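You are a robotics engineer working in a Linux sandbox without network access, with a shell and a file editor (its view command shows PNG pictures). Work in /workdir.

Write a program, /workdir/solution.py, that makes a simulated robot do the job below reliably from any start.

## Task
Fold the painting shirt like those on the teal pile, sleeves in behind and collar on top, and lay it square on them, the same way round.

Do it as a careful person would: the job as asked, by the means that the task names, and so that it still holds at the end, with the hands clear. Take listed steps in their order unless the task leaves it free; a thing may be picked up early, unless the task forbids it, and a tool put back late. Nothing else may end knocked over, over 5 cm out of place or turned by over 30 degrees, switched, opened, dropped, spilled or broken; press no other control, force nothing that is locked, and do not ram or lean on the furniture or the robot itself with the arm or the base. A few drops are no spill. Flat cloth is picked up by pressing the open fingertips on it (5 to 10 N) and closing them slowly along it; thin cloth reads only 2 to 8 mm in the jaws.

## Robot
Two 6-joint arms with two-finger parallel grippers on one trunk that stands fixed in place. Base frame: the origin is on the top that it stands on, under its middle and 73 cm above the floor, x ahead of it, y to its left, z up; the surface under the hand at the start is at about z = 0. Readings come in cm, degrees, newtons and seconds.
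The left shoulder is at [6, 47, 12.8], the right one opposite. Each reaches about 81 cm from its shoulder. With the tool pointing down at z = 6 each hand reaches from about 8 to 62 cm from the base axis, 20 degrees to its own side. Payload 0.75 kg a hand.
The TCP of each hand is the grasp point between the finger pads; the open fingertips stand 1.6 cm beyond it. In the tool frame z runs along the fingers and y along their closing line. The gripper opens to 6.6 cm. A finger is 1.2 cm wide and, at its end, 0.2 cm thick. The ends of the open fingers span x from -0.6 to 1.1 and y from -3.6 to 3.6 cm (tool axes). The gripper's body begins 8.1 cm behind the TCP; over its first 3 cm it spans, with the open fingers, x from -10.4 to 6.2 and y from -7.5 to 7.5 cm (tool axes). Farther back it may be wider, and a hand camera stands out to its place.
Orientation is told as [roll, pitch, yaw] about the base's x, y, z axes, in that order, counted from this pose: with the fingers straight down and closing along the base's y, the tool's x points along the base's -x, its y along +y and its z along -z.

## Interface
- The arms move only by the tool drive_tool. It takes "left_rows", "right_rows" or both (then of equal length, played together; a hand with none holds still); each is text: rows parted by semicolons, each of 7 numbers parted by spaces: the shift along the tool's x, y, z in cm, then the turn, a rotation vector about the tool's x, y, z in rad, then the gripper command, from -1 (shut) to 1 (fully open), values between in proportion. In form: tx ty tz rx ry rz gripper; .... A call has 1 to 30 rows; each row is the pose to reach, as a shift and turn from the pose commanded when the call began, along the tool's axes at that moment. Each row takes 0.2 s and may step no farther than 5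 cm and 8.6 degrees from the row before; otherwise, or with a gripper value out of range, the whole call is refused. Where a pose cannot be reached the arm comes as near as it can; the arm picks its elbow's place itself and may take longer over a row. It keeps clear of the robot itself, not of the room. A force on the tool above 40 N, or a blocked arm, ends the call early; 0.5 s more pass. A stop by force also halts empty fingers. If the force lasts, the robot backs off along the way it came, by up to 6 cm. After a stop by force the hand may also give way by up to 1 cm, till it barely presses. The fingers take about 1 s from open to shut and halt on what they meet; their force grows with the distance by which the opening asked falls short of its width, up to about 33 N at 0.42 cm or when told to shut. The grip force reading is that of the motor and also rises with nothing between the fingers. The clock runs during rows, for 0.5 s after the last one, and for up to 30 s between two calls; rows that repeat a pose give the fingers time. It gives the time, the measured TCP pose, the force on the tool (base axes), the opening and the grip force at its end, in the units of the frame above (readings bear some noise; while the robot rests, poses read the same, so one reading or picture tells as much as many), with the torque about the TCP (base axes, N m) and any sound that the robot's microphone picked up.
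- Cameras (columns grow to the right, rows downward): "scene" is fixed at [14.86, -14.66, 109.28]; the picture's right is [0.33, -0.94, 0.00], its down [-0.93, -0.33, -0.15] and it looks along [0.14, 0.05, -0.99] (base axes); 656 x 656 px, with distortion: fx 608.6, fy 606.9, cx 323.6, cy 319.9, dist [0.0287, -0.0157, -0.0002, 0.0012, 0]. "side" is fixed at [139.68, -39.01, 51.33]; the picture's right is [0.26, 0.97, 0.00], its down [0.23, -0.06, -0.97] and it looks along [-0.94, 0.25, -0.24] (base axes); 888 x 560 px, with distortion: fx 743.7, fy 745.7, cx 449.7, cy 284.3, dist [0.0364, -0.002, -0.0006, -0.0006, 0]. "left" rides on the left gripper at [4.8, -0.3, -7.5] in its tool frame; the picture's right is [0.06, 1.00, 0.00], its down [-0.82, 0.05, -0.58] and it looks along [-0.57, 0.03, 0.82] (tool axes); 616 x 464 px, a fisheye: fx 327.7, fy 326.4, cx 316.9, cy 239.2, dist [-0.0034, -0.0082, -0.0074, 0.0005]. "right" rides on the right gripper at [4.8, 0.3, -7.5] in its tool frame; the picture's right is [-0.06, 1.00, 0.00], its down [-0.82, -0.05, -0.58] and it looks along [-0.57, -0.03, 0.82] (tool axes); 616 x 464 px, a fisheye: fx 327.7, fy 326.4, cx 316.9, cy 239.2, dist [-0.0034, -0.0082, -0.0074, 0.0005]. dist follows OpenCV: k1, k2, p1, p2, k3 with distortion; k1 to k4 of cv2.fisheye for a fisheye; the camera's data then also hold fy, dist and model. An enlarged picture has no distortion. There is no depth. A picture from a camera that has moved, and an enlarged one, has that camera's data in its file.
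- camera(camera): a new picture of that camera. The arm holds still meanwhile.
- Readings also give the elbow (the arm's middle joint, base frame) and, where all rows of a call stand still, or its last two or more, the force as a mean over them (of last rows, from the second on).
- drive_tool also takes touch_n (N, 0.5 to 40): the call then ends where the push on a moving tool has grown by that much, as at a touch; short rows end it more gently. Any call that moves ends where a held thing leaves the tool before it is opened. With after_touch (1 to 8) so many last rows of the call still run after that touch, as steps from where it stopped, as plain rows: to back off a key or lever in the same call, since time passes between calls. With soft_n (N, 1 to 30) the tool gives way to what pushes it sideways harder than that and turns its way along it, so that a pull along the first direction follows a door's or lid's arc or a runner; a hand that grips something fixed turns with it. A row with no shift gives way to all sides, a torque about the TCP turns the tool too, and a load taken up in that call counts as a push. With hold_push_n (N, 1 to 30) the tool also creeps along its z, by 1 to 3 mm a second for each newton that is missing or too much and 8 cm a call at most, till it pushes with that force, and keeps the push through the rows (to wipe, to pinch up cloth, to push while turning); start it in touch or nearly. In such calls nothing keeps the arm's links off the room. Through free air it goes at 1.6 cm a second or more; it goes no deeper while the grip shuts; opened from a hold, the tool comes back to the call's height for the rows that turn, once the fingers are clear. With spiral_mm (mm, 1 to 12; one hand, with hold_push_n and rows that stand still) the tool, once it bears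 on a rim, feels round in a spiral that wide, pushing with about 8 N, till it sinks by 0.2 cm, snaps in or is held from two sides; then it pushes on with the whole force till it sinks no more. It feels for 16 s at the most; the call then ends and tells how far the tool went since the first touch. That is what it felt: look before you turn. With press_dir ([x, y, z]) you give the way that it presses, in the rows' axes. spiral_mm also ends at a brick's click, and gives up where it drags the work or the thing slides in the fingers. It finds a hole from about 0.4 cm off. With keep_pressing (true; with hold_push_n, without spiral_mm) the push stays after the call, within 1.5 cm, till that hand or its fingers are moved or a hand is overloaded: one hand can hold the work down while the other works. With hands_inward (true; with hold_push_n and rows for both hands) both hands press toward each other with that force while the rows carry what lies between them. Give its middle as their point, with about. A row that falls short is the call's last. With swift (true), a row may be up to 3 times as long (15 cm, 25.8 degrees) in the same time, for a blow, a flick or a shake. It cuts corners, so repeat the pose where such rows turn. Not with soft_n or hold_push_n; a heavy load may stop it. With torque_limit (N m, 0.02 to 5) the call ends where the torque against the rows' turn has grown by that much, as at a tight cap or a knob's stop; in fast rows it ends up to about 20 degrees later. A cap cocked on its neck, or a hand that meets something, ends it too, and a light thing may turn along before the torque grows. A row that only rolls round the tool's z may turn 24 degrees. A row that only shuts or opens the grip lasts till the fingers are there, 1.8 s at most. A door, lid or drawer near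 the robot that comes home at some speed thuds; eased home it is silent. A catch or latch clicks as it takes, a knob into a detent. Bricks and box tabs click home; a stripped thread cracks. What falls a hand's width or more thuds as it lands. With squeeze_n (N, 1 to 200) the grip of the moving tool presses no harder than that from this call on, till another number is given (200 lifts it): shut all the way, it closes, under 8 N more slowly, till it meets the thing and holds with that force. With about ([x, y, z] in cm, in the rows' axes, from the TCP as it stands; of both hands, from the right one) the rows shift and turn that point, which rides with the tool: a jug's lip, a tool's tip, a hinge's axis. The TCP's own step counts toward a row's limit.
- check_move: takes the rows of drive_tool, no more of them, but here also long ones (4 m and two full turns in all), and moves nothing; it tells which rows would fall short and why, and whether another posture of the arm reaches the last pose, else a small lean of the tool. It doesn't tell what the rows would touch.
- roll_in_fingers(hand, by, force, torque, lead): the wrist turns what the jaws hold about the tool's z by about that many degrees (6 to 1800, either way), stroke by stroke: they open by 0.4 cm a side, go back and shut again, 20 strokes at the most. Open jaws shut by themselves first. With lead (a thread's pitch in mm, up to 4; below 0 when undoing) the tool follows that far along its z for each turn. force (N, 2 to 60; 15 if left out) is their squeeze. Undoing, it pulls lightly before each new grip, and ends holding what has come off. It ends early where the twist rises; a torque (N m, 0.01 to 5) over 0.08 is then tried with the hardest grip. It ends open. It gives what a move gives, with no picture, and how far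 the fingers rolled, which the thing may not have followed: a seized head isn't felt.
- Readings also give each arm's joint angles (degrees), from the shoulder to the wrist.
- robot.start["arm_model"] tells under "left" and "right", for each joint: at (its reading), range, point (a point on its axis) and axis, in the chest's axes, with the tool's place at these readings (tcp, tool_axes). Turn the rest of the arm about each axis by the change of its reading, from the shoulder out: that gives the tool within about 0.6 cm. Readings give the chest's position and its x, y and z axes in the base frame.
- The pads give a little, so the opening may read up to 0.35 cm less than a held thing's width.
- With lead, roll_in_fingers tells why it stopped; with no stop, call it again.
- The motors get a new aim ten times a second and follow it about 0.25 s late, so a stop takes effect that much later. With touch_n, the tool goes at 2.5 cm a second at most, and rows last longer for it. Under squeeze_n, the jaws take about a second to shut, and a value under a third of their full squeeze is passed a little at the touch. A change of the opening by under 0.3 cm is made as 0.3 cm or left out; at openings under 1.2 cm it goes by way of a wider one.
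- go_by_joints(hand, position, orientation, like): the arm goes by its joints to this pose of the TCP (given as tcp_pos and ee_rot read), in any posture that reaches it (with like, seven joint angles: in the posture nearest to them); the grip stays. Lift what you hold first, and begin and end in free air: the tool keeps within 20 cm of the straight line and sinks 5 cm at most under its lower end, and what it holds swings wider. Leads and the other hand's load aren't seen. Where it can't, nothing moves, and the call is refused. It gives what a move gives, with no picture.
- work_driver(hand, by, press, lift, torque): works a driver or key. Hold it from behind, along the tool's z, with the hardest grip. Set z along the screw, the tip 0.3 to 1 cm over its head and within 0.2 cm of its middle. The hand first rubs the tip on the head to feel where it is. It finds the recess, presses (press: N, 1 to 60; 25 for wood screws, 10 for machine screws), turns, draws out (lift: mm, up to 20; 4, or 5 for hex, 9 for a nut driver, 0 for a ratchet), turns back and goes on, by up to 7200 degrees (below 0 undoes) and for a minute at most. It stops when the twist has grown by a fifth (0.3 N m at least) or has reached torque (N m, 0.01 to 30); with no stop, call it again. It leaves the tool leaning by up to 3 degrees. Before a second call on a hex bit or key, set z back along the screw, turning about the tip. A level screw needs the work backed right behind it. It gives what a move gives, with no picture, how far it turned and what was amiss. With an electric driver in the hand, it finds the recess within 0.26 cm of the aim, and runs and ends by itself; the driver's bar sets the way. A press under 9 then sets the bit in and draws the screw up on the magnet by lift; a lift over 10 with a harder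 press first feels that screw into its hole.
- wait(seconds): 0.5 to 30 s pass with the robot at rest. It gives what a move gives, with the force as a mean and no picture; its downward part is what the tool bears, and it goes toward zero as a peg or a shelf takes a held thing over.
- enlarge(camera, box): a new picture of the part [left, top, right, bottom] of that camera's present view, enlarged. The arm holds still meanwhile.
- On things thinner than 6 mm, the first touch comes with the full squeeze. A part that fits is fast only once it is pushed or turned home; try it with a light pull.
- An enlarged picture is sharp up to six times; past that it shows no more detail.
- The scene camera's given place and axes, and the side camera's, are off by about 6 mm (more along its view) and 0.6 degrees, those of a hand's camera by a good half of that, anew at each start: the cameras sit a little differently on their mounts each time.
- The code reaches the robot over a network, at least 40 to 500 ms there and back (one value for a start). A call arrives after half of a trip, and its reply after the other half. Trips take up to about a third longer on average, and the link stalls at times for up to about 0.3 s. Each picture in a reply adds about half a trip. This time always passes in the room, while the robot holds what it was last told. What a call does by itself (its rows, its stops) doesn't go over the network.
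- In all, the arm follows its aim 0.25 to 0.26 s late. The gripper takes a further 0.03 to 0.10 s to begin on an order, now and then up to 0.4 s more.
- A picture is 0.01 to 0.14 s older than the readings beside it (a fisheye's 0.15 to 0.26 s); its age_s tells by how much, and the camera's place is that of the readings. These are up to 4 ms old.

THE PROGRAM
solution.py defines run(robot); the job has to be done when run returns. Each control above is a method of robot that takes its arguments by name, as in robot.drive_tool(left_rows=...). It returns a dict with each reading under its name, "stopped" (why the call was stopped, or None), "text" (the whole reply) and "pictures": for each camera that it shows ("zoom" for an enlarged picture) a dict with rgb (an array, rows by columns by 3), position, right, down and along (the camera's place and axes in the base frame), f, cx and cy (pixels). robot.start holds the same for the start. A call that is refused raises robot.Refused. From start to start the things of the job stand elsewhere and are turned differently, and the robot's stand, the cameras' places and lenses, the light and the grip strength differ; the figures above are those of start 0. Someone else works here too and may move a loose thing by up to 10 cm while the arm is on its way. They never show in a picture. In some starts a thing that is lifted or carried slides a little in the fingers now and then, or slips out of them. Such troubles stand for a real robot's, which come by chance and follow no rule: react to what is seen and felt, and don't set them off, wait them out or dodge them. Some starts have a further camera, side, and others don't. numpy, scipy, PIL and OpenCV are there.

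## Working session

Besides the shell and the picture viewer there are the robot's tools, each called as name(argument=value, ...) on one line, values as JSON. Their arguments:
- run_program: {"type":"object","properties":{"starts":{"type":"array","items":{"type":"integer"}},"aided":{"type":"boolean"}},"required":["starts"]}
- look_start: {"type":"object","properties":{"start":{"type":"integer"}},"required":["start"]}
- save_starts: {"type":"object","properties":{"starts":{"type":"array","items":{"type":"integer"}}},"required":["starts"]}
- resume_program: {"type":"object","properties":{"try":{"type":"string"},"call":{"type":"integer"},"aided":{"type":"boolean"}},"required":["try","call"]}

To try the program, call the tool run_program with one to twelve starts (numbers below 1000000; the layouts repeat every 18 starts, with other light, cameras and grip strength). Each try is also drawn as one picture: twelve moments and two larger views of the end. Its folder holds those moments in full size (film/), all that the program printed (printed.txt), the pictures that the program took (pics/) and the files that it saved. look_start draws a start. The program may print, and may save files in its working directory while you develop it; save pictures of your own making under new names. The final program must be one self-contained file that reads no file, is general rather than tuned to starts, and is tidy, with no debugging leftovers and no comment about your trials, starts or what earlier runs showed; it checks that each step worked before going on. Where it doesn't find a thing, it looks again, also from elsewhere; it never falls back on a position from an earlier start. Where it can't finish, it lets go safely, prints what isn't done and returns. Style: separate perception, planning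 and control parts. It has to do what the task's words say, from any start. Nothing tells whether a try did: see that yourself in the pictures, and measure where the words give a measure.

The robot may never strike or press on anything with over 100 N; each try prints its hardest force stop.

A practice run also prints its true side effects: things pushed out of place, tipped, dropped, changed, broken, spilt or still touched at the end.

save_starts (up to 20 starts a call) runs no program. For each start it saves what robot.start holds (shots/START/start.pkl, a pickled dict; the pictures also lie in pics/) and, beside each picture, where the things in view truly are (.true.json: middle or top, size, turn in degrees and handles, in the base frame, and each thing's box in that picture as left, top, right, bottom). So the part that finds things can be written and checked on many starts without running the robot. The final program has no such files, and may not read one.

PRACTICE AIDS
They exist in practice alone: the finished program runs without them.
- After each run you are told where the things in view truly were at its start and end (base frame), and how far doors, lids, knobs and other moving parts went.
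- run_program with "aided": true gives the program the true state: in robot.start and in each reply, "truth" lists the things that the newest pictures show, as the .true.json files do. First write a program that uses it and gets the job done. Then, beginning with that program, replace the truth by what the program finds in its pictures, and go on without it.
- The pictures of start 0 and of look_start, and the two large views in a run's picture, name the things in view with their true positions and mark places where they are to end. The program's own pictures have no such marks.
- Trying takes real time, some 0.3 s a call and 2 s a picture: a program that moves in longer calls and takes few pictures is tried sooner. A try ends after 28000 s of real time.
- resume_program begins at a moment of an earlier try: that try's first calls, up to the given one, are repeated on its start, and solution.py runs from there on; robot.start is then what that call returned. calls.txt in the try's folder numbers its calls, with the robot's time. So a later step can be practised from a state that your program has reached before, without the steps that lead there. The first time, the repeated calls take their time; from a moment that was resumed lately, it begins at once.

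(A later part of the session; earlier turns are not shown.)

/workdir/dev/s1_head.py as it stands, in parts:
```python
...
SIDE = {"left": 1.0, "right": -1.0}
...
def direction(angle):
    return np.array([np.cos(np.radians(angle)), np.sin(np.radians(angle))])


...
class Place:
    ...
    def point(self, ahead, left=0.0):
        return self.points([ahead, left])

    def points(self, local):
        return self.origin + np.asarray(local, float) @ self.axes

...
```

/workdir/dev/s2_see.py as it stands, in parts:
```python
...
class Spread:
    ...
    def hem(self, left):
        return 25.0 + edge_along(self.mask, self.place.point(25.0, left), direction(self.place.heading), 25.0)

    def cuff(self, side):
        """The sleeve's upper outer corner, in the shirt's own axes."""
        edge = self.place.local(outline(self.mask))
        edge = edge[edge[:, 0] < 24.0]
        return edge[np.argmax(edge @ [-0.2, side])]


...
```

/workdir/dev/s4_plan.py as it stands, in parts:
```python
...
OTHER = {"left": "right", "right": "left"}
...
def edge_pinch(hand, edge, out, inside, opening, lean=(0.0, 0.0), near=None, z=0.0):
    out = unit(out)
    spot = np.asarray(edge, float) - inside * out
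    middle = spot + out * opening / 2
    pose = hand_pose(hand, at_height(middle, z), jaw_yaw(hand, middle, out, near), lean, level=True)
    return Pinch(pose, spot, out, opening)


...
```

```bash
cd /workdir; cat dev/s3_control.py dev/s4_plan.py
```

```text
# ---------------------------------------------------------------------------
# Control: arm geometry
# ---------------------------------------------------------------------------

SHOULDER = {hand: np.array([6.0, 47.0 * SIDE[hand], 12.8]) for hand in HANDS}
TOOL_DOWN = np.diag([-1.0, 1.0, -1.0])
WRIST_TO_TCP = 20.0
WRIST_REACH = 58.0
FINGERTIP = 1.6
FULL_OPENING = 6.6
ARM_LENGTH = 60.6
COLUMN_CLEARANCE = 19.0
PARKED = {"left": (29.0, 56.0, 31.0), "right": (30.0, -48.0, 28.0)}
EXTRA_LEANS = np.array([(x, y) for x in range(-90, 91, 2) for y in range(-90, 91, 2) if np.hypot(x, y) <= 90], float)


@dataclass
class Pose:
    position: np.ndarray
    axes: np.ndarray

    def shifted(self, shift):
        return Pose(self.position + np.asarray(shift, float), self.axes)

    def toward(self, other, share):
        turn = Rotation.from_matrix(self.axes.T @ other.axes).as_rotvec()
        return Pose(self.position + share * (other.position - self.position),
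                    self.axes @ turn_matrix(share * turn))

    def angle_to(self, other):
        return np.degrees(Rotation.from_matrix(self.axes.T @ other.axes).magnitude())

    @property
    def tip(self):
        return self.position + FINGERTIP * self.axes[:, 2]

    @property
    def yaw(self):
        """The turn about the vertical that remains once the lean is taken out."""
        upright = Rotation.align_vectors([[0, 0, -1.0]], [self.axes[:, 2]])[0].as_matrix() @ self.axes
        return bearing(-upright[:2, 0])

    @property
    def lean(self):
        return np.degrees(np.arccos(np.clip(-self.axes[2, 2], -1.0, 1.0))) * unit(self.axes[:2, 2])


def outward(hand, point):
    return unit(np.asarray(point, float)[:2] - SHOULDER[hand][:2])


def tool_pose(tip, yaw, lean=(0.0, 0.0)):
    """The pose with the fingertips at tip, closing across yaw, and pointing lean degrees off straight down."""
    axes = turn_matrix(np.radians([lean[1], -lean[0], 0.0])) @ turn_matrix([0, 0, np.radians(yaw)]) @ TOOL_DOWN
    return Pose(np.asarray(tip, float) - FINGERTIP * axes[:, 2], axes)


def pointing(leans):
    """The direction of the fingers for each lean."""
    angle = np.radians(np.linalg.norm(leans, axis=-1, keepdims=True))
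    return np.concatenate([np.radians(leans) * np.sinc(angle / np.pi), -np.cos(angle)], axis=-1)


def within_reach(hand, tip, fingers):
    """For each finger direction, whether the wrist is neither too far out, too near the robot nor bent too far."""
    wrist = np.asarray(tip, float) - (WRIST_TO_TCP + FINGERTIP) * fingers
    arm = wrist - SHOULDER[hand]
    length, span = np.linalg.norm(arm, axis=1), np.linalg.norm(arm[:, :2], axis=1)
    aside = SIDE[hand] * wrist[:, 1]
    clear = wrist[:, 0] > 17.0 - np.where(aside > 0, 0.2 * np.minimum(aside, 22.0), 0.35 * aside)
    slope = np.arctan2(span, arm[:, 2]) + np.arccos(np.minimum(length / ARM_LENGTH, 1.0))
    bend = np.sin(slope) * np.sum(arm[:, :2] * fingers[:, :2], axis=1) / span + np.cos(slope) * fingers[:, 2]
    body = np.asarray(tip, float) - 11.0 * fingers - SHOULDER[hand]
    clear &= np.linalg.norm(body[:, :2], axis=1) > COLUMN_CLEARANCE
    return clear & (length > 16.0) & (length < WRIST_REACH) & (bend > np.cos(np.radians(118.0)))


def leaning_pose(hand, tip, yaw, lean=(0.0, 0.0), level=False):
    """tool_pose with the least further lean that the arm needs, or None; level keeps the fingertips equally high."""
    leans = np.asarray(lean, float) + EXTRA_LEANS
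    cost = np.linalg.norm(EXTRA_LEANS, axis=1)
    if level:
        askew = np.abs(leans @ direction(yaw + 90.0))
        cost = np.where((askew < 12.0) & (np.linalg.norm(leans, axis=1) < 52.0), cost + 6.0 * askew, np.inf)
    cost[~within_reach(hand, tip, pointing(leans))] = np.inf
    best = np.argmin(cost)
    return tool_pose(tip, yaw, leans[best]) if np.isfinite(cost[best]) else None


def hand_pose(hand, tip, yaw, lean=(0.0, 0.0), level=False):
    pose = leaning_pose(hand, tip, yaw, lean, level)
    if pose is None:
        raise Setback(f"the {hand} hand can't reach {np.round(tip, 1)}")
    return pose


def jaw_yaw(hand, point, closing, near=None):
    """The yaw, nearest to near or to the arm's own direction, at which the jaws close along the given line."""
    near = bearing(outward(hand, point)) if near is None else near
    return near + wrapped(bearing(closing) + 90.0 - near, 180.0)


# ---------------------------------------------------------------------------
# Control: motion
# ---------------------------------------------------------------------------

class Arms:
    """Moves the hands along paths given in the base frame."""

    ROWS_PER_CALL = 30
    TURN_PER_ROW = 8.0
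    PRESS_DEPTH = 0.6

    def __init__(self, robot):
        self.robot = robot
        self.reading = robot.start if "time" in robot.start else robot.wait(seconds=0.5)
        self.aim = {hand: self.pose(hand) for hand in HANDS}
        self.jaws = {hand: self.opening(hand) if self.opening(hand) > 1.5 else 0.0 for hand in HANDS}

    def pose(self, hand):
        turn = Rotation.from_euler("xyz", self.reading[f"{hand}_ee_rot"], degrees=True)
        return Pose(np.array(self.reading[f"{hand}_tcp_pos"], float), turn.as_matrix() @ TOOL_DOWN)

    def opening(self, hand):
        return self.reading[f"{hand}_opening"]

    def drive(self, steps, **options):
        """One call with a list of (pose, jaw opening) for each hand; returns why it ended early, or None."""
        rows = {}
        for hand, sequence in steps.items():
            start = self.aim[hand]
            rows[f"{hand}_rows"] = "; ".join(
                " ".join(f"{value:.4f}" for value in (
                    *start.axes.T @ (pose.position - start.position),
                    *Rotation.from_matrix(start.axes.T @ pose.axes).as_rotvec(),
                    2.0 * jaws / FULL_OPENING - 1.0))
                for pose, jaws in sequence)
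        self.reading = self.robot.drive_tool(**rows, **options)
        short = [line for line in self.reading["text"].splitlines() if "out of reach" in line]
        trouble = self.reading["stopped"] or (short[0] if short else None)
        for hand, sequence in steps.items():
            pose, self.jaws[hand] = sequence[-1]
            self.aim[hand] = self.pose(hand) if trouble else pose
        return trouble

    def follow(self, paths, step=4.0, jaws=None, **options):
        """Runs through equally long lists of poses, one list a hand, at up to step cm a row."""
        last = {hand: self.aim[hand] for hand in paths}
        steps = {hand: [] for hand in paths}
        for poses in zip(*paths.values()):
            goal = dict(zip(paths, poses))
            count = int(np.ceil(max(max(np.linalg.norm(goal[hand].position - last[hand].position) / step,
                                        last[hand].angle_to(goal[hand]) / self.TURN_PER_ROW, 1.0)
                                    for hand in paths)))
            for hand in paths:
                opening = self.jaws[hand] if jaws is None else jaws
                steps[hand] += [(last[hand].toward(goal[hand], (k + 1) / count), opening) for k in range(count)]
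            last = goal
        for first in range(0, max(map(len, steps.values())), self.ROWS_PER_CALL):
            trouble = self.drive({hand: rows[first:first + self.ROWS_PER_CALL] for hand, rows in steps.items()},
                                 **options)
            if trouble:
                raise Setback(trouble)

    def move(self, poses, **options):
        self.follow({hand: [pose] for hand, pose in poses.items()}, **options)

    def set_jaws(self, hands, opening, rows=1, **options):
        return self.drive({hand: [(self.aim[hand], self.jaws[hand] + (opening - self.jaws[hand]) * (k + 1) / rows)
                                  for k in range(rows)] for hand in hands}, **options)

    def settle(self, poses):
        """Takes out what the soft joints leave of the way, sideways; returns the poses to ask for."""
        return {hand: pose.shifted(0.8 * (pose.position - self.pose(hand).position) * [1, 1, 0])
                for hand, pose in poses.items()}

    def arrive(self, paths, **options):
        """Follows the paths and then makes up for what the hands have fallen short by."""
        self.follow(paths, **options)
        self.move(self.settle({hand: path[-1] for hand, path in paths.items()}))

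    def pinch(self, pinches, push=6.0):
        """Presses the open fingertips on the cloth and shuts them along it; returns the poses of the grips."""
        poses = {hand: pinch.pose for hand, pinch in pinches.items()}
        opening = max(pinch.opening for pinch in pinches.values())
        self.follow({hand: [pose.shifted([0, 0, 9.0]), pose.shifted([0, 0, 3.0])] for hand, pose in poses.items()},
                    jaws=opening)
        self.move({hand: pose.shifted([0, 0, 1.0]) for hand, pose in self.settle(poses).items()}, step=1.5)
        self.set_jaws(poses, opening, 5, hold_push_n=push)
        interrupted = self.drive({hand: [(self.aim[hand].shifted(at_height(-pinch.out * share * opening / 2, 0.0)),
                                          opening * (1 - share)) for share in (0.25, 0.5, 0.75, 1.0)]
                                  for hand, pinch in pinches.items()}, hold_push_n=push)
        if interrupted:
            self.set_jaws(poses, 0.0, 2)
        else:
            for hand in poses:
                sunk = self.pose(hand).position[2] - self.PRESS_DEPTH - self.aim[hand].position[2]
                self.aim[hand] = self.aim[hand].shifted([0, 0, sunk])
        self.check_grips(poses)
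        return {hand: Pose(self.pose(hand).position, pose.axes) for hand, pose in poses.items()}

    def holds(self, hand):
        return self.jaws[hand] == 0.0 and 0.07 < self.opening(hand) < 2.0

    def check_grips(self, hands):
        for hand in hands:
            if not self.holds(hand):
                raise Missed(f"the {hand} hand holds no cloth")

    def release(self, strokes, opening=2.2, rise=8.0):
        """Opens the jaws, strokes the pinched edge flat along the given shifts and lifts the hands."""
        self.set_jaws(strokes, opening, 2)
        self.follow({hand: [hand_pose(hand, self.aim[hand].tip + at_height(stroke, up), self.aim[hand].yaw,
                                      self.aim[hand].lean) for up in (0.3, rise)]
                     for hand, stroke in strokes.items()}, step=2.0)

    def go(self, hand, pose):
        """Goes by the joints through free air, which also makes the commanded pose a known one again."""
        turn = Rotation.from_matrix(pose.axes @ TOOL_DOWN).as_euler("xyz", degrees=True)
        way = bearing(outward(hand, pose.position))
        posture = [-way, 0.0, 0.0, 90.0, 0.0, 70.0, wrapped(pose.yaw - way)]
        try:
            self.reading = self.robot.go_by_joints(hand=hand, position=pose.position.tolist(),
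                                                   orientation=turn.tolist(), like=[float(a) for a in posture])
        except self.robot.Refused as refusal:
            raise Setback(str(refusal)) from refusal
        self.aim[hand] = self.pose(hand) if self.reading["stopped"] else pose

    def hover(self, poses, height=14.0):
        for hand, pose in poses.items():
            self.go(hand, hand_pose(hand, at_height(pose.tip, height), pose.yaw, pose.lean))

    def park(self, hands=HANDS):
        for hand in hands:
            pose = hand_pose(hand, PARKED[hand], 0.0)
            if np.linalg.norm(self.aim[hand].position - pose.position) > 0.1:
                self.go(hand, pose)


# ---------------------------------------------------------------------------
# Planning: sliding the pile
# ---------------------------------------------------------------------------

PUSH_HAND = "left"
PUSH_LEAN = 15.0
PUSH_HEIGHT = 1.2
PUSH_RUN_UP = 3.0
FRICTION_RADIUS = 8.6
LANE_START = 35.0
ROBOT_FEET = ((np.zeros(2), 4.5), (SHOULDER["left"][:2], 11.5))


@dataclass(frozen=True)
class Push:
    """An arc along which two fingertips can slide the pile without losing it; way is counted from its heading."""
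    start: Place
    way: float
    length: float
    turn: float

    @classmethod
    def between(cls, start, end):
        chord, turn = end.origin - start.origin, wrapped(end.heading - start.heading)
        return cls(start, bearing(chord) - start.heading - turn / 2,
                   max(np.linalg.norm(chord) / np.sinc(turn / 360.0), 1e-3), turn)

    def place(self, share=1.0):
        turn = share * self.turn
        chord = share * self.length * np.sinc(turn / 360.0) * direction(self.start.heading + self.way + turn / 2)
        return Place(self.start.origin + chord, self.start.heading + turn)

    @property
    def slant(self):
        return wrapped(self.way, 90.0)

    @property
    def face(self):
        """Half the depth and half the width of the pile as seen by the fingers."""
        return PILE_HALF if round((self.way - self.slant) / 90.0) % 2 == 0 else PILE_HALF[::-1]

    @property
    def contact(self):
        """Where the line of the needed force meets the pushed side, to the left of its middle."""
        lever = -np.radians(self.turn) / self.length * FRICTION_RADIUS ** 2
        return lever / np.cos(np.radians(self.slant)) - self.face[0] * np.tan(np.radians(self.slant))

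    @property
    def cost(self):
        return 15.0 + self.length + 0.4 * abs(self.slant) + 0.15 * self.contact ** 2

    def fingers(self, share, back=0.0):
        """The point between the fingertips, and the way they push."""
        place, limit = self.place(share), self.face[1] - 5.2
        facing = Place(place.origin, place.heading + self.way - self.slant)
        return facing.point(-self.face[0] - 0.8 - back, np.clip(self.contact, -limit, limit)), facing.heading

    def stages(self):
        return [(0.0, PUSH_RUN_UP)] + [(share, 0.0) for share in np.linspace(0, 1, 7)] + [(1.0, PUSH_RUN_UP)]

    def steady(self):
        return abs(self.slant) < 21.0 and abs(self.contact) < self.face[1] - 4.0

    def clear(self, bounds, cloth):
        for share, back in self.stages():
            place, (tip, way) = self.place(share), self.fingers(share, back)
            if np.any(place.origin > np.maximum(bounds, self.start.origin + 0.01)):
                return False
            if any(outside(place, PILE_HALF, foot) < min(radius + 1.0, outside(self.start, PILE_HALF, foot) - 0.3)
                   for foot, radius in ROBOT_FEET):
                return False
            if len(cloth) and share > 0.3 and outside(place, PILE_HALF, cloth).min() < 1.0:
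                return False
            leans = np.outer([PUSH_LEAN, 2.0], direction(way))
            if not within_reach(PUSH_HAND, at_height(tip, PUSH_HEIGHT), pointing(leans)).any():
                return False
        return True


def plan_pushes(start, goals, bounds, cloth=(), most=3):
    """The cheapest few pushes that take the pile to one of the goals (place, cost), or None.

    bounds limits the x and y of its middle, so that it stays on the table; cloth holds points to keep off.
    """
    fringe = [(0.0, [])]
    for count in range(most):
        options = []
        for cost, pushes in fringe:
            for goal, extra in goals:
                last = Push.between(pushes[-1].place() if pushes else start, goal)
                if last.steady():
                    options.append((cost + last.cost + extra, pushes + [last]))
        for _, pushes in sorted(options, key=lambda option: option[0]):
            if all(push.clear(bounds, cloth) for push in pushes[::-1]):
                return pushes
        lengths = np.arange(3.0, 28.0, 2.0 + 2.0 * count)
        fringe = [(cost + push.cost, pushes + [push])
                  for cost, pushes in fringe if not pushes or pushes[-1].clear(bounds, cloth)
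                  for way in (0.0, 90.0, 180.0, 270.0) for bend in np.linspace(-4.8, 4.8, 9 - 4 * min(count, 1))
                  for length in lengths
                  for push in [Push(pushes[-1].place() if pushes else start, way, length, bend * length)]
                  if push.steady() and count + 1 < most]
    return None


def docked(place, spare=0.0):
    """Whether the pile's collar end faces the middle of the table, with room for the packet in line with it."""
    lane = place.point(-LANE_START)
    return (62.0 + 2 * spare < place.heading < 108.0 - 2 * spare and 23.0 + spare < lane[0] < 42.0 - spare
            and -6.0 + spare < lane[1] < 11.0 - spare)


def dock_goals():
    places = [Place(np.array([x, y]), heading) for x in (30.0, 33.0, 36.0, 39.0, 41.0)
              for y in (32.0, 35.0, 38.0, 41.0) for heading in (70.0, 77.0, 84.0, 92.0)]
    return [(place, 0.5 * np.linalg.norm(place.origin - [36.0, 36.0]) + 0.1 * place.heading)
            for place in places if docked(place, 2.5)]


def goals_near(place, shift=1.2, turn=5.0):
    return [(Place(place.origin + [x * shift, y * shift], place.heading + k * turn), 4.0 * (abs(x) + abs(y) + abs(k)))
            for x in (-1, 0, 1) for y in (-1, 0, 1) for k in (-1, 0, 1)]


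# ---------------------------------------------------------------------------
# Planning: pinches and the ways that the cloth is taken along
# ---------------------------------------------------------------------------

OTHER = {"left": "right", "right": "left"}
FOLD_LINE = 9.3
COLLAR_OVERLAP = 3.3
TRAIL = 15.0

# The hands' x, z and forward lean: the hem swings out past the table and is drawn back over it, face down.
LIFT = ((36.0, 20.0, 0.0), (40.0, 38.0, 10.0), (44.0, 46.0, 25.0))
LAY = ((52.0, 41.0, 50.0), (56.0, 39.0, 85.0), (56.0, 35.0, 80.0), (46.0, 31.0, 80.0), (34.0, 20.0, 70.0),
       (26.0, 11.0, 35.0), (18.0, 5.0, 10.0), (10.0, 1.0, 0.0))

# How far the grip is past the pile's middle, its height and its lean toward the collar.
CLIMB = ((-17.0, 7.0, 20.0), (-13.5, 11.0, 30.0), (-7.0, 11.0, 30.0), (-2.0, 8.8, 20.0), (3.0, 7.2, 10.0))


@dataclass
class Pinch:
    """A pinch of an edge: one fingertip stays on the cloth at spot, and the other sweeps the edge toward it."""
    pose: Pose
    spot: np.ndarray
    out: np.ndarray
    opening: float


def edge_pinch(hand, edge, out, inside, opening, lean=(0.0, 0.0), near=None, z=0.0):
    out = unit(out)
    spot = np.asarray(edge, float) - inside * out
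    middle = spot + out * opening / 2
    pose = hand_pose(hand, at_height(middle, z), jaw_yaw(hand, middle, out, near), lean, level=True)
    return Pinch(pose, spot, out, opening)


def lean_apart(hand, distance):
    """The lean that keeps two grippers clear of each other whose fingertips are so far apart."""
    return np.array([0.0, -SIDE[hand]]) * np.clip(2.6 * (26.5 - distance), 0.0, 32.0)


def straight_shoulder(neckline, side):
    """How far from the collar's middle the shoulder's edge still runs smoothly."""
    _, first = neckline.shoulder(side, 8.5)
    for along in np.arange(9.0, 16.1, 0.5):
        _, out = neckline.shoulder(side, along + 0.5)
        if out @ first < np.cos(np.radians(24.0)):
            return along - 0.5
    return 16.0


def shoulder_pinches(neckline):
    """A pinch for each hand on a shoulder, and how far apart the two spots are in the open shirt."""
    along = max(min(straight_shoulder(neckline, side) for side in (1, -1)), 10.5)
    width = 2.0 * (resampled(HALF_SHIRT, [along])[0, 1] - 0.5)
    edges = sorted((neckline.shoulder(side, along) for side in (1, -1)), key=lambda edge: -edge[0][1])
    pinches = {}
    for hand, (point, out) in zip(HANDS, edges):
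        lean = lean_apart(hand, np.linalg.norm(edges[0][0] - edges[1][0]) - 2.0)
        pinches[hand] = edge_pinch(hand, point, out, 3.0, 4.8, lean, near=-75.0 * SIDE[hand])
    return pinches, width


def lay_paths(width, middle):
    """From the table up, out and back down, with the shoulders held taut."""
    paths = {}
    for hand in HANDS:
        paths[hand] = [hand_pose(hand, [x, middle + SIDE[hand] * width / 2, z], -90.0 * SIDE[hand],
                                 lean_apart(hand, width) * np.cos(np.radians(lean)) + [lean, 0.0])
                       for x, z, lean in LIFT + LAY]
    return paths


def side_pinches(spread, own):
    """The own hand takes the cuff; the other reaches across for the side near the hem."""
    side, place = SIDE[own], spread.place
    cuff = edge_pinch(own, place.points(spread.cuff(side)), [-0.1, side] @ place.axes, 1.8, 3.8)
    ahead = spread.hem(side * 12.0) - 5.0
    edge = place.point(ahead, side * spread.side(side, ahead))
    return {own: cuff, OTHER[own]: edge_pinch(OTHER[own], edge, direction(place.heading + side * 132.0), 2.5, 4.0,
                                              z=0.3)}


def side_fold_paths(place, own, grips, height):
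    """Half circles about the fold line, from the poses at which the hands hold the cloth."""
    side, paths = SIDE[own], {}
    for hand, grip in grips.items():
        ahead, out = place.local(grip.tip[:2])
        radius = side * out - FOLD_LINE
        paths[hand] = [hand_pose(hand, at_height(place.point(ahead, side * (FOLD_LINE + radius * np.cos(angle))),
                                                 0.9 * radius * np.sin(angle) + height * angle / np.pi
                                                 + (0.0 if hand == own else 0.5)),
                                 grip.yaw, grip.lean * (1.0 - 0.6 * angle / np.pi))
                       for angle in np.radians([15, 35, 60, 90, 120, 145, 165, 180])]
    return paths


def collar_pinches(strip):
    pinches = {}
    for hand in HANDS:
        side = SIDE[hand]
        out, along = [-0.9, 0.42 * side] @ strip.place.axes, [-0.42, -0.9 * side] @ strip.place.axes
        pinches[hand] = edge_pinch(hand, strip.place.point(strip.top(7.5 * side), 7.5 * side), out, 3.0, 4.6,
                                   26.0 * along)
    return pinches


def half_fold_paths(strip, grips):
    """Arcs that take the collar's tips a little past the hem."""
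    hem = np.median([strip.hem(out) for out in range(-7, 8)])
    paths = {}
    for hand, grip in grips.items():
        ahead, out = strip.place.local(grip.tip[:2])
        span = hem + COLLAR_OVERLAP - 2.0 * ahead
        paths[hand] = [hand_pose(hand, at_height(strip.place.point(ahead + span * share, out),
                                                 2.3 * share + 0.4 * span * max(np.sin(np.pi * share), 0.0) ** 0.8),
                                 grip.yaw + 50.0 * SIDE[hand] * share,
                                 (1.0 - share) * grip.lean + share * np.array([0.0, -32.0 * SIDE[hand]]))
                       for share in (0.08, 0.2, 0.35, 0.5, 0.65, 0.8, 0.92, 1.0)]
    return paths


def fold_pinch(packet, z=0.0):
    place = packet.place
    return edge_pinch(PUSH_HAND, place.point(packet.half[0]), direction(place.heading), 2.6, 5.0,
                      near=place.heading % 360.0 - 90.0, z=z)


def tow_path(packet, grip, pile):
    """Takes the packet by its fold, like a cart by its shaft, to the start of the lane in line with the pile."""
    heading = packet.place.heading
    axle = grip.tip[:2] - TRAIL * direction(heading)
    goal = pile.point(-LANE_START)
    ahead, aside = pile.local(axle)
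    if abs(aside) < 2.5 and ahead > -LANE_START - 2.0 and abs(wrapped(heading - pile.heading)) < 20.0:
        return []
    course = min((bearing(goal - axle) + back for back in (0.0, 180.0)),
                 key=lambda way: abs(wrapped(way - heading)) + abs(wrapped(pile.heading - way)))
    course = heading + wrapped(course - heading) if np.linalg.norm(goal - axle) > 4.0 else heading
    final = course + wrapped(pile.heading - course)
    stops = ([(axle, way) for way in np.linspace(heading, course, 2 + int(abs(course - heading) / 10))]
             + [(goal, way) for way in np.linspace(course, final, 2 + int(abs(final - course) / 10))])
    return [hand_pose(PUSH_HAND, at_height(point + TRAIL * direction(way), 1.8), grip.yaw + way - heading)
            for point, way in stops]


def climb_path(packet, grip, pile):
    """Up over the pile's collar end and along it, till the packet's middle is over the pile's."""
    ahead, aside = packet.place.local(grip.tip[:2])
    yaw = grip.yaw + wrapped(pile.heading - packet.place.heading)
    return [hand_pose(PUSH_HAND, at_height(pile.point(past, aside), z), yaw, -lean * direction(pile.heading))
            for past, z, lean in CLIMB + ((ahead, PILE_TOP + 1.8, 3.0),)]


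def viewing_pose(hand, target):
    """A pose from which the hand's camera looks down on the target as steeply as it can, past the fingers."""
    for back in (45.0, 35.0, 25.0, 15.0, 0.0):
        for turn in (0, 30, -30, 60, -60, 90, -90, 120, -120):
            yaw = bearing(outward(hand, target)) + turn
            lean = -back * direction(yaw)
            camera = at_height(target - 32.0 * np.tan(np.radians(57.0 - back)) * direction(yaw), 32.0)
            tip = camera + tool_pose([0, 0, 0], yaw, lean).axes @ [-4.8, 0.0, 7.5 + FINGERTIP]
            if tip[0] > 14.0 and abs(tip[1]) < 58.0 and within_reach(hand, tip, pointing(lean[None]))[0]:
                return tool_pose(tip, yaw, lean)
    return None
```

```bash
cd /workdir; cat dev/s5_job.py dev/dbg.py dev/build.sh dev/t2.py dev/lib.py dev/v.sh
```

```text
# ---------------------------------------------------------------------------
# Control: looking
# ---------------------------------------------------------------------------

class Eyes:
    """Takes top views with the scene camera, and with the hands' cameras where that one doesn't see."""

    SHOWN_TIPS = ({"left": (42.0, 16.0, 14.0), "right": (23.0, -5.0, 14.0)},
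                  {"left": (23.0, 8.0, 14.0), "right": (44.0, -6.0, 14.0)})
    SEARCH = ((30.0, -20.0), (32.0, 45.0), (30.0, 15.0), (12.0, -15.0), (12.0, 18.0))

    def __init__(self, robot, arms):
        self.robot, self.arms = robot, arms
        self.error = np.zeros(6)

    def picture(self, camera):
        return self.robot.camera(camera=camera)["pictures"][camera]

    def calibrate(self):
        """Shows the scene camera the fingertips, to learn how it sits."""
        tips, pixels = [], []
        self.arms.set_jaws(HANDS, 0.0)
        for places in self.SHOWN_TIPS:
            for hand, tip in places.items():
                way = outward(hand, tip)
                self.arms.go(hand, hand_pose(hand, tip, bearing(way), 70.0 * way))
            camera = self.picture("scene")
            for pose in map(self.arms.pose, HANDS):
                tip = pose.tip + 0.25 * pose.axes[:, 0]
                pixel = find_fingertip(camera, tip, pose.axes[:, 2])
                if pixel is not None:
                    tips.append(tip)
                    pixels.append(pixel)
            self.arms.park()
        if tips:
            self.error = mounting_error(camera, np.array(tips), np.array(pixels))
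        self.arms.set_jaws(HANDS, FULL_OPENING)

    def from_above(self, z):
        self.arms.park()
        return TopView.of(adjusted(self.picture("scene"), self.error), z)

    def from_hand(self, view, target, z):
        """The view with its gaps around the target filled in by the nearer hand's camera."""
        hand = "left" if target[1] > 8.0 else "right"
        pose = viewing_pose(hand, target)
        if pose is None:
            return view
        self.arms.go(hand, pose)
        camera = self.picture(hand)
        self.arms.park()
        return view.filled_in(TopView.of(matched(camera, view, z), z))

    def shirt(self, pile, z=0.5):
        """A view that shows the whole shirt, and its mask."""
        view, search = self.from_above(z), iter(self.SEARCH)
        for _ in range(2):
            while view.shirt(pile) is None:
                target = next(search, None)
                if target is None:
                    raise Setback("the shirt is nowhere to be seen")
                view = self.from_hand(view, target, z)
            gap = view.cut_off(view.shirt(pile))
            if len(gap) < 12:
                break
            view = self.from_hand(view, gap.mean(axis=0), z)
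        return view, view.shirt(pile)

    def stack(self, near=None, z=PILE_TOP):
        """The place of the topmost folded shirt, or None."""
        view = self.from_above(z)
        for target in ([] if near is None else [near.origin]) + [self.SEARCH[1], self.SEARCH[2], None]:
            place = find_stack(view, near)
            if target is None or (place is not None and whole_flower(view, place)):
                return place
            view = self.from_hand(view, target if place is None else place.origin, z)


# ---------------------------------------------------------------------------
# The job
# ---------------------------------------------------------------------------

def worst(faults):
    name = max(faults, key=faults.get)
    return name, faults[name]


class Job:
    ATTEMPTS = 1
    SPREADING_MOVES = 5

    def __init__(self, robot):
        self.arms = Arms(robot)
        self.eyes = Eyes(robot, self.arms)
        self.pile = None
        self.pile_home = None

    def run(self):
        self.arms.park()
        self.eyes.calibrate()
        self.pile = self.eyes.stack()
        if self.pile is None:
            raise Setback("the pile is nowhere to be seen")
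        spread = self.spread_out()
        strip = self.fold_sides(spread)
        self.fold_in_half(strip)
        self.dock_pile()
        self.lay_on_pile()
        self.return_pile()

    def pinch(self, pinches):
        self.arms.hover({hand: pinch.pose for hand, pinch in pinches.items()})
        return self.arms.pinch(pinches)

    def spread_out(self):
        """Gets the shirt to lie open and face down, with its collar toward the robot."""
        for _ in range(self.SPREADING_MOVES):
            view, mask = self.eyes.shirt(self.pile)
            neckline = find_neckline(mask)
            spread = fit_open(mask, neckline)
            if worst(open_faults(spread))[1] < 1.0 and abs(wrapped(spread.place.heading)) < 15.0:
                return spread
            if neckline.misfit < 0.3 and np.ptp(GRID[mask], axis=0).max() > 30.0:
                self.lay_out(neckline)
            else:
                self.draw_apart(*outer_tips(mask)[0])
        raise Setback("the shirt doesn't lie open")

    def draw_apart(self, tip, out):
        """Drags the heap to the right by a tip, which brings out the shoulders."""
        hand = "right" if np.linalg.norm(tip - SHOULDER["right"][:2]) < 60.0 else "left"
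        grip = self.pinch({hand: edge_pinch(hand, tip, out, 3.2, 5.0)})[hand]
        end = min(-19.0, tip[1] - 20.0)
        yaw = grip.yaw + np.clip(wrapped(-90.0 - bearing(out)), -60.0, 60.0) if hand == "right" else -80.0
        self.arms.follow({hand: [hand_pose(hand, at_height(grip.tip, 6.0), grip.yaw, grip.lean)]
                          + [hand_pose(hand, point, yaw) for point in
                             ((28.0, tip[1] - 12.0, 7.0), (28.0, end + 2.0, 5.0), (28.0, end, 1.5))]})
        self.arms.release({hand: [0.0, -1.0]}, opening=4.0, rise=10.0)

    def lay_out(self, neckline):
        pinches, width = shoulder_pinches(neckline)
        grips = self.pinch(pinches)
        corners = self.pile.points(PILE_HALF * [[-1, -1], [0, -1]])
        middle = np.clip(corners[:, 1].min() - 29.0, -3.0, 0.0)
        paths = lay_paths(width, middle)
        for hand, grip in grips.items():
            paths[hand].insert(0, hand_pose(hand, at_height(grip.tip, 8.0), grip.yaw, grip.lean))
        self.arms.follow({hand: path[:len(LIFT) + 1] for hand, path in paths.items()})
        self.arms.check_grips(HANDS)
        self.arms.follow({hand: path[len(LIFT) + 1:] for hand, path in paths.items()}, step=3.0)
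        self.arms.release({hand: [-3.5, 2.4 * SIDE[hand]] for hand in HANDS}, opening=2.6)

    def fold_sides(self, spread):
        for own, height in (("left", 1.3), ("right", 1.6)):
            grips = self.pinch(side_pinches(spread, own))
            self.arms.arrive(side_fold_paths(spread.place, own, grips, height), step=2.5)
            self.arms.check_grips(HANDS)
            self.arms.release({hand: [0.0, -2.0 * SIDE[own]] @ spread.place.axes for hand in HANDS})
            spread = Spread(spread.place, self.eyes.shirt(self.pile)[1])
        strip = fit_strip(spread)
        strip_faults(strip)
        return strip

    def fold_in_half(self, strip):
        grips = self.pinch(collar_pinches(strip))
        self.arms.arrive(half_fold_paths(strip, grips), step=2.5)
        self.arms.check_grips(HANDS)
        self.arms.release({hand: [3.0, 0.6 * SIDE[hand]] @ strip.place.axes for hand in HANDS})

    def packet(self):
        view, mask = self.eyes.shirt(self.pile, 1.5)
        packet = fit_packet(view, mask)
        if packet is None:
            raise Setback("the flower isn't on top")
        packet_faults(packet)
        return packet, mask

    def push(self, push):
        stages = [push.fingers(share, back) for share, back in push.stages()]
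        yaw = jaw_yaw(PUSH_HAND, stages[4][0], direction(stages[4][1] + 90.0)) - stages[4][1]
        poses = [hand_pose(PUSH_HAND, at_height(tip, PUSH_HEIGHT), yaw + way, PUSH_LEAN * direction(way))
                 for tip, way in stages]
        self.arms.hover({PUSH_HAND: poses[0]})
        self.arms.move({PUSH_HAND: poses[0]}, jaws=FULL_OPENING, step=3.0)
        self.arms.follow({PUSH_HAND: poses[1:]}, step=1.2)
        self.arms.move({PUSH_HAND: poses[-1].shifted([0, 0, 11.0])})

    def slide_pile(self, goals, arrived, cloth=(), z=PILE_TOP):
        bounds = np.maximum([41.5, 42.0], self.pile_home.origin + 1.5)
        for _ in range(6):
            if arrived(self.pile):
                return
            pushes = plan_pushes(self.pile, goals, bounds, cloth)
            if pushes is None:
                raise Setback("there is no way to slide the pile")
            self.push(pushes[0])
            self.pile = self.eyes.stack(pushes[0].place(), z) or pushes[0].place()
        raise Setback("the pile doesn't go where it is pushed")

    def dock_pile(self):
        _, mask = self.packet()
        self.pile = self.pile_home = self.eyes.stack(self.pile)
        self.slide_pile(dock_goals(), docked, outline(mask)[::4])

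    def lay_on_pile(self):
        packet, _ = self.packet()
        grip = self.pinch({PUSH_HAND: fold_pinch(packet)})[PUSH_HAND]
        self.arms.arrive({PUSH_HAND: tow_path(packet, grip, self.pile) + climb_path(packet, grip, self.pile)}, step=2.5)
        self.arms.check_grips([PUSH_HAND])
        shift = at_height(direction(self.pile.heading), 0.0)
        self.arms.drive({PUSH_HAND: [(self.arms.aim[PUSH_HAND].shifted(shift * opening / 2), opening)
                                     for opening in (1.5, 3.0)]})
        self.arms.move({PUSH_HAND: self.arms.aim[PUSH_HAND].shifted([0, 0, 9.0])}, step=2.0)

    def return_pile(self):
        self.eyes.from_above(PILE_TOP + 1.5)
        self.slide_pile(goals_near(self.pile_home),
                        lambda place: np.all(np.less(place.differs(self.pile_home), (2.6, 12.0))), z=PILE_TOP + 3.0)


def run(robot):
    Job(robot).run()
# ---- dev only
import time, json, traceback, pickle
_T0 = time.time(); _S={'n':0,'im':None,'cams':[],'truth':{}}
def LOG(*a):
    with open('log.txt','a') as f: print(*a,file=f)
def F(v,n=1): return str(np.round(np.asarray(v,float),n).tolist()).replace(' ','')
def FD(d): return ' '.join('%s %.2f'%kv for kv in d.items())
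def PL(p): return 'None' if p is None else F([*p.origin,p.heading])
def after(owner,name,fn,before=None):
    g=globals(); f=g[name] if owner is None else getattr(owner,name)
    def w(*a,**k):
        if before: before(*a,**k)
        r=f(*a,**k); fn(r,*a,**k); return r
    if owner is None: g[name]=w
    else: setattr(owner,name,w)
def _drive(t,self,steps,**o):
    LOG('    drive #%d t%.1f n%d'%(_S['n'],self.reading['time'],len(next(iter(steps.values())))),o.get('hold_push_n',''),*['%s tip%s err%s F%s o%.2f'%(h[0],F(self.pose(h).tip),F(self.pose(h).position-s[-1][0].position),F(self.reading[h+'_contact_force'],0),self.opening(h)) for h,s in steps.items()],t or '')
after(Arms,'drive',_drive)
after(Arms,'go',lambda r,s,h,p: s.reading['stopped'] and LOG('  GO stopped',h,F(p.tip),s.reading['stopped']))
def _ortho(cam,z):
    px=project(cam,lifted(GRID,z)); im=cv2.remap(np.ascontiguousarray(cam['rgb'][...,::-1]),px[...,0].astype('f4'),px[...,1].astype('f4'),cv2.INTER_LINEAR); im[~in_picture(cam,px)]=0; return im
_of=TopView.of.__func__
def _of2(cls,cam,z):
    im=_ortho(cam,z)
    if cam.get('model')=='fisheye': g=_S['im'].sum(2)==0; _S['im'][g]=im[g]
    else: _S['im']=im; _S['name']='v%03d_%s.png'%(_S['n'],_S.get('step','')); _S['marks']=[]
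    _save(); return _of(cls,cam,z)
TopView.of=classmethod(_of2)
def _save():
    im=cv2.resize(_S['im'],None,fx=2,fy=2)
    for P,c in _S['marks']:
        q=((np.atleast_2d(P)-CORNER)/CELL*2+0.5)[:,::-1].round().astype(np.int32)
        cv2.polylines(im,[q],False,c,1) if len(q)>1 else cv2.circle(im,tuple(int(v) for v in q[0]),2,c,-1)
    cv2.imwrite(_S['name'],im[::-1,::-1])
def MARK(P,c=(0,0,255)):
    if _S['im'] is not None: _S['marks'].append((np.asarray(P,float),c)); _save()
def RECT(p,h,c=(0,0,255)): MARK(p.points(h*np.array([[1,1],[1,-1],[-1,-1],[-1,1],[1,1]])),c)
def TP(): return [F([*t['centre'][:2],t['yaw']-90]) for k,t in sorted(_S['truth'].items()) if 'folded' in k]
def TS():
    t=_S['truth'].get('teal painting shirt'); return '' if not t else 'true mid%s corners%s neck%s top%s open%s'%(F(t['centre']),F(t['own_corners']),F(t['neck']),t['top_z'],t['lies_open'])
after(None,'mounting_error',lambda r,c,t,p: LOG('calib',len(t),F(r,2),'raw',F(p-project(c,t)),'res',F(p-project(adjusted(c,r),t))))
after(None,'matched',lambda r,c,v,z: LOG('  wrist shift',F(r['position']-c['position']),'turn %.1f'%np.degrees(np.arccos(min(1,np.dot(unit(r['along']),unit(c['along'])))))))
after(Eyes,'stack',lambda r,*a,**k: (LOG('stack',PL(r),'true',TP()),r and RECT(r,PILE_HALF)))
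after(Eyes,'shirt',lambda r,*a,**k: LOG('look #%d area %.0f'%(_S['n'],area(r[1])),TS()))
after(None,'find_neckline',lambda r,*a,**k: LOG('neck',PL(r.place),'%.2f'%r.misfit))
after(None,'open_faults',lambda r,s: (LOG('OPEN',PL(s.place),FD(r)),MARK(s.place.points(WHOLE_SHIRT),(0,200,255))))
after(None,'strip_faults',lambda r,s: (LOG('STRIP',PL(s.place),FD(r)),MARK(s.place.points([(0,0),(42.9,0)]))))
after(None,'packet_faults',lambda r,p: (LOG('PACKET',PL(p.place),F(2*p.half),FD(r)),RECT(p.place,p.half)))
after(None,'plan_pushes',lambda r,*a,**k: LOG('pushes',r and ' | '.join('w%d s%d l%.0f t%.0f c%.1f ->%s'%(wrapped(p.way-p.slant),p.slant,p.length,p.turn,p.contact,PL(p.place())) for p in r)))
after(Arms,'pinch',lambda r,s,p,**k: LOG('  pinched',*['%s%s want%s o%.2f'%(h[0],F(g.tip),F(p[h].spot),s.opening(h)) for h,g in r.items()]),lambda s,p,**k: [MARK([q.spot,q.spot+q.out*q.opening],(255,0,0)) for q in p.values()])
def _step(n):
    def b(s,*a,**k): _S['step']=n; LOG('==',n,'#%d t%.0f real %.0f'%(_S['n'],s.arms.reading['time'],time.time()-_T0))
    after(Job,n,lambda *a,**k: None,b)
for _n in STEPS if 'STEPS' in globals() else ('draw_apart','lay_out','fold_sides','fold_in_half','dock_pile','lay_on_pile','return_pile'):
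    if hasattr(Job,_n): _step(_n)
class Spy:
    def __init__(s,r): s._r=r; s.start=r.start; s.Refused=r.Refused
    def __getattr__(s,k):
        f=getattr(s._r,k)
        def g(**kw):
            r=f(**kw); _S['n']+=1
            for t in r.get('truth') or []: _S['truth'][t['name']+(str(t['centre'][2]>2) if 'folded' in t['name'] else '')]=t
            return r
        return g
_run=run
def run(robot):
    robot=Spy(robot)
    try: experiment(robot) if 'experiment' in globals() else _run(robot)
    except Exception as e:
        LOG(traceback.format_exc()); print('EXC',repr(e)[:200])
    LOG('END #%d real %.0f'%(_S['n'],time.time()-_T0))
#!/bin/bash
# build.sh expfile : solution.py = parts + debug + experiment
cd /workdir; cat dev/s[0-9]_*.py dev/dbg.py $1 > solution.py; python3 -m py_compile solution.py && date
from lib import *
class R: 
    pass
c=load(sorted(glob.glob('/workdir/runs/029_start0/pics/*zoom.png'))[0]); print(sorted(glob.glob('/workdir/runs/029_start0/pics/*zoom.png')))
v=TopView.of(c,0.5); m=v.shirt(); n=find_neckline(m); s=fit_open(m,n); print(n.place,n.misfit,s.place,open_faults(s))
p,w=shoulder_pinches(n); print(w,[(q.spot,q.pose.yaw,q.pose.lean) for q in p.values()]); lay_paths(w,-3); lay_paths(20,0)
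for own in HANDS:
    p=side_pinches(s,own); print([(q.spot.round(1),round(q.pose.yaw),q.pose.lean.round()) for q in p.values()]); side_fold_paths(s.place,own,{h:q.pose for h,q in p.items()},1.3)
Z=sorted(glob.glob('/workdir/runs/031_start0/pics/*zoom.png'))
v=TopView.of(load(Z[-2]),0.5); st=fit_strip(Spread(s.place,v.shirt())); print(st.place,strip_faults(st)); p=collar_pinches(st); half_fold_paths(st,{h:q.pose for h,q in p.items()})
v=TopView.of(load(Z[-1]),1.5); k=fit_packet(v,v.shirt()); print(k,packet_faults(k)); g=fold_pinch(k); D=Place(np.array([36,37.]),80); print(g.pose.yaw,[(q.tip.round(),round(q.yaw)) for q in tow_path(k,g.pose,D)+climb_path(k,g.pose,D)])
for h,t in (('right',(16,-14)),('right',(30,-15)),('left',(35,48)),('right',(40,-20))): q=viewing_pose(h,np.array(t,float)); print(q.tip.round(),round(q.yaw),q.lean.round())
print(len(dock_goals()))
import time,glob,sys,json,pickle
sys.path.insert(0,'/workdir/dev')
from geo import load; from mont import mont
exec(''.join(open(f).read() for f in sorted(glob.glob('/workdir/dev/s[0-9]_*.py'))))
def picture(cam,z,box=(0,56,-32,36),k=2):
    px=project(cam,lifted(GRID,z)).astype('f4'); im=cv2.remap(np.ascontiguousarray(cam['rgb'][...,::-1]),px[...,0],px[...,1],cv2.INTER_LINEAR); return im
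class Draw:
    def __init__(s,im,box=(0,56,-32,36),k=1.5):
        s.b=box; s.k=k/CELL; i0,i1,j0,j1=[int((v-CORNER[n//2])/CELL) for n,v in enumerate(box)]
        s.im=cv2.resize(im[i0:i1,j0:j1][::-1,::-1],None,fx=k,fy=k)
    def p(s,q): return (int((s.b[3]-q[1]-CELL/2)*s.k),int((s.b[1]-q[0]-CELL/2)*s.k))
    def dot(s,q,c=(0,0,255),r=2): cv2.circle(s.im,s.p(q),r,c,-1)
    def line(s,P,c=(0,0,255),closed=False): cv2.polylines(s.im,[np.array([s.p(q) for q in P])],closed,c,1)
#!/bin/bash
# v.sh N : log tail + montage of last N pictures of latest run
cd /workdir; R=${R:-$(ls -d runs/* | tail -n1)}; echo $R; [ -z "$Q" ] && cut -c1-200 $R/log.txt | tail -n ${L:-14}; R=$R python3 dev/ov.py $@ 2>/dev/null || python3 -c "import cv2,numpy;cv2.imwrite(\"dev/m1.png\",numpy.zeros((8,8),\"u1\"))"; date +%H:%M
```

```bash
cd /workdir; python3 - <<'E'
import re
s=open('dev/s4_plan.py').read()
old=s[s.index("def side_pinches"):s.index("def side_fold_paths")]
new='''def first_feasible(plan, choices):
    """The plan for the first of the choices that the arms can carry out."""
    for choice in choices[:-1]:
        try:
            return plan(*choice)
        except Setback:
            continue
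    return plan(*choices[-1])


def side_pinches(spread, own):
    """The own hand takes the cuff; the other reaches across for the side, as near the hem as it can."""
    side, place = SIDE[own], spread.place

    def across(short, slant):
        ahead = spread.hem(side * 12.0) - short
        edge = place.point(ahead, side * spread.side(side, ahead))
        return edge_pinch(OTHER[own], edge, direction(place.heading + side * slant), 2.5, 4.0, z=0.3)

    return {own: edge_pinch(own, place.points(spread.cuff(side)), [-0.1, side] @ place.axes, 1.8, 3.8),
            OTHER[own]: first_feasible(across, [(short, slant) for short in (5.0, 7.0, 9.0, 12.0)
                                                for slant in (132.0, 140.0)])}


'''
s=s.replace(old,new)
open('dev/s4_plan.py','w').write(s)
E
cd dev; python3 t2.py
```

```text
['/workdir/runs/029_start0/pics/034_zoom.png']
Place(origin=array([4.86140634, 2.80846734]), heading=np.float64(-2.1729168525923814)) 0.15543726689785303 Place(origin=array([4.87502203, 3.50354312]), heading=np.float64(-1.1340491604341871)) {'body': np.float64(0.0), 'sleeves': np.float64(0.1875), 'cuffs': np.float64(0.6083431054517542), 'beyond': np.float64(0.0)}
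28.765679487176765 [(array([11.51030736, 17.03789423]), np.float64(-107.79656315283559), array([-10., -30.])), (array([ 11.35528279, -10.91072139]), np.float64(111.86696361889648), array([-12.,  30.]))]
[(array([15.9, 25.5]), 5, array([0., 0.])), (array([42.5, 17. ]), 41, array([32., 40.]))]
[(array([ 18.3, -17.8]), -7, array([0., 0.])), (array([ 43.8, -11.5]), -43, array([ 28., -26.]))]
Place(origin=array([6.19536268, 2.1590326 ]), heading=np.float64(2.877752369574817)) {'width': np.float64(0.13636363636363505), 'bulge': np.float64(0.5000000000000002), 'dent': np.float64(1.1333333333333335), 'length': np.float64(0.13333333333333286)}
Packet(place=Place(origin=array([40.27020771,  2.90690734]), heading=np.float64(-177.89132835823318)), half=array([10.30627977,  9.65041883]), sticking_out=np.float64(0.48035195932033936), hollow=np.float64(1.9279740220213846), flower=array([ 4.6620843 , -0.51041643])) {'length': np.float64(1.0397456641403526), 'width': np.float64(0.1821989327742573), 'sticking out': np.float64(0.3202346395468929), 'hollow': np.float64(0.5508497205775384), 'off the middle': np.float64(0.2552082155372102)}
92.10867164176682 [(array([30.,  3.,  2.]), 92), (array([30.,  3.,  2.]), 92), (array([15.,  2.,  2.]), 92), (array([15.,  4.,  2.]), 83), (array([16.,  7.,  2.]), 74), (array([16.,  9.,  2.]), 64), (array([18., 11.,  2.]), 55), (array([19., 13.,  2.]), 46), (array([21., 15.,  2.]), 36), (array([23., 16.,  2.]), 27), (array([25., 17.,  2.]), 18), (array([28., 17.,  2.]), 9), (array([30., 18.,  2.]), -1), (array([33., 17.,  2.]), -10), (array([33., 20.,  7.]), -10), (array([34., 24., 11.]), -10), (array([35., 30., 11.]), -10), (array([36., 35.,  9.]), -10), (array([37., 40.,  7.]), -10), (array([38., 47.,  6.]), -10)]
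[ 19. -28.  22.] 103 [  8. -34.]
[ 34. -24.  22.] 113 [ 18. -41.]
[30. 39. 22.] 62 [-21. -40.]
[ 41. -30.  22.] 98 [  7. -45.]
52
```

```bash
cd /workdir; dev/build.sh dev/none.py
```

```text
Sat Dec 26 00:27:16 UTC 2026
```

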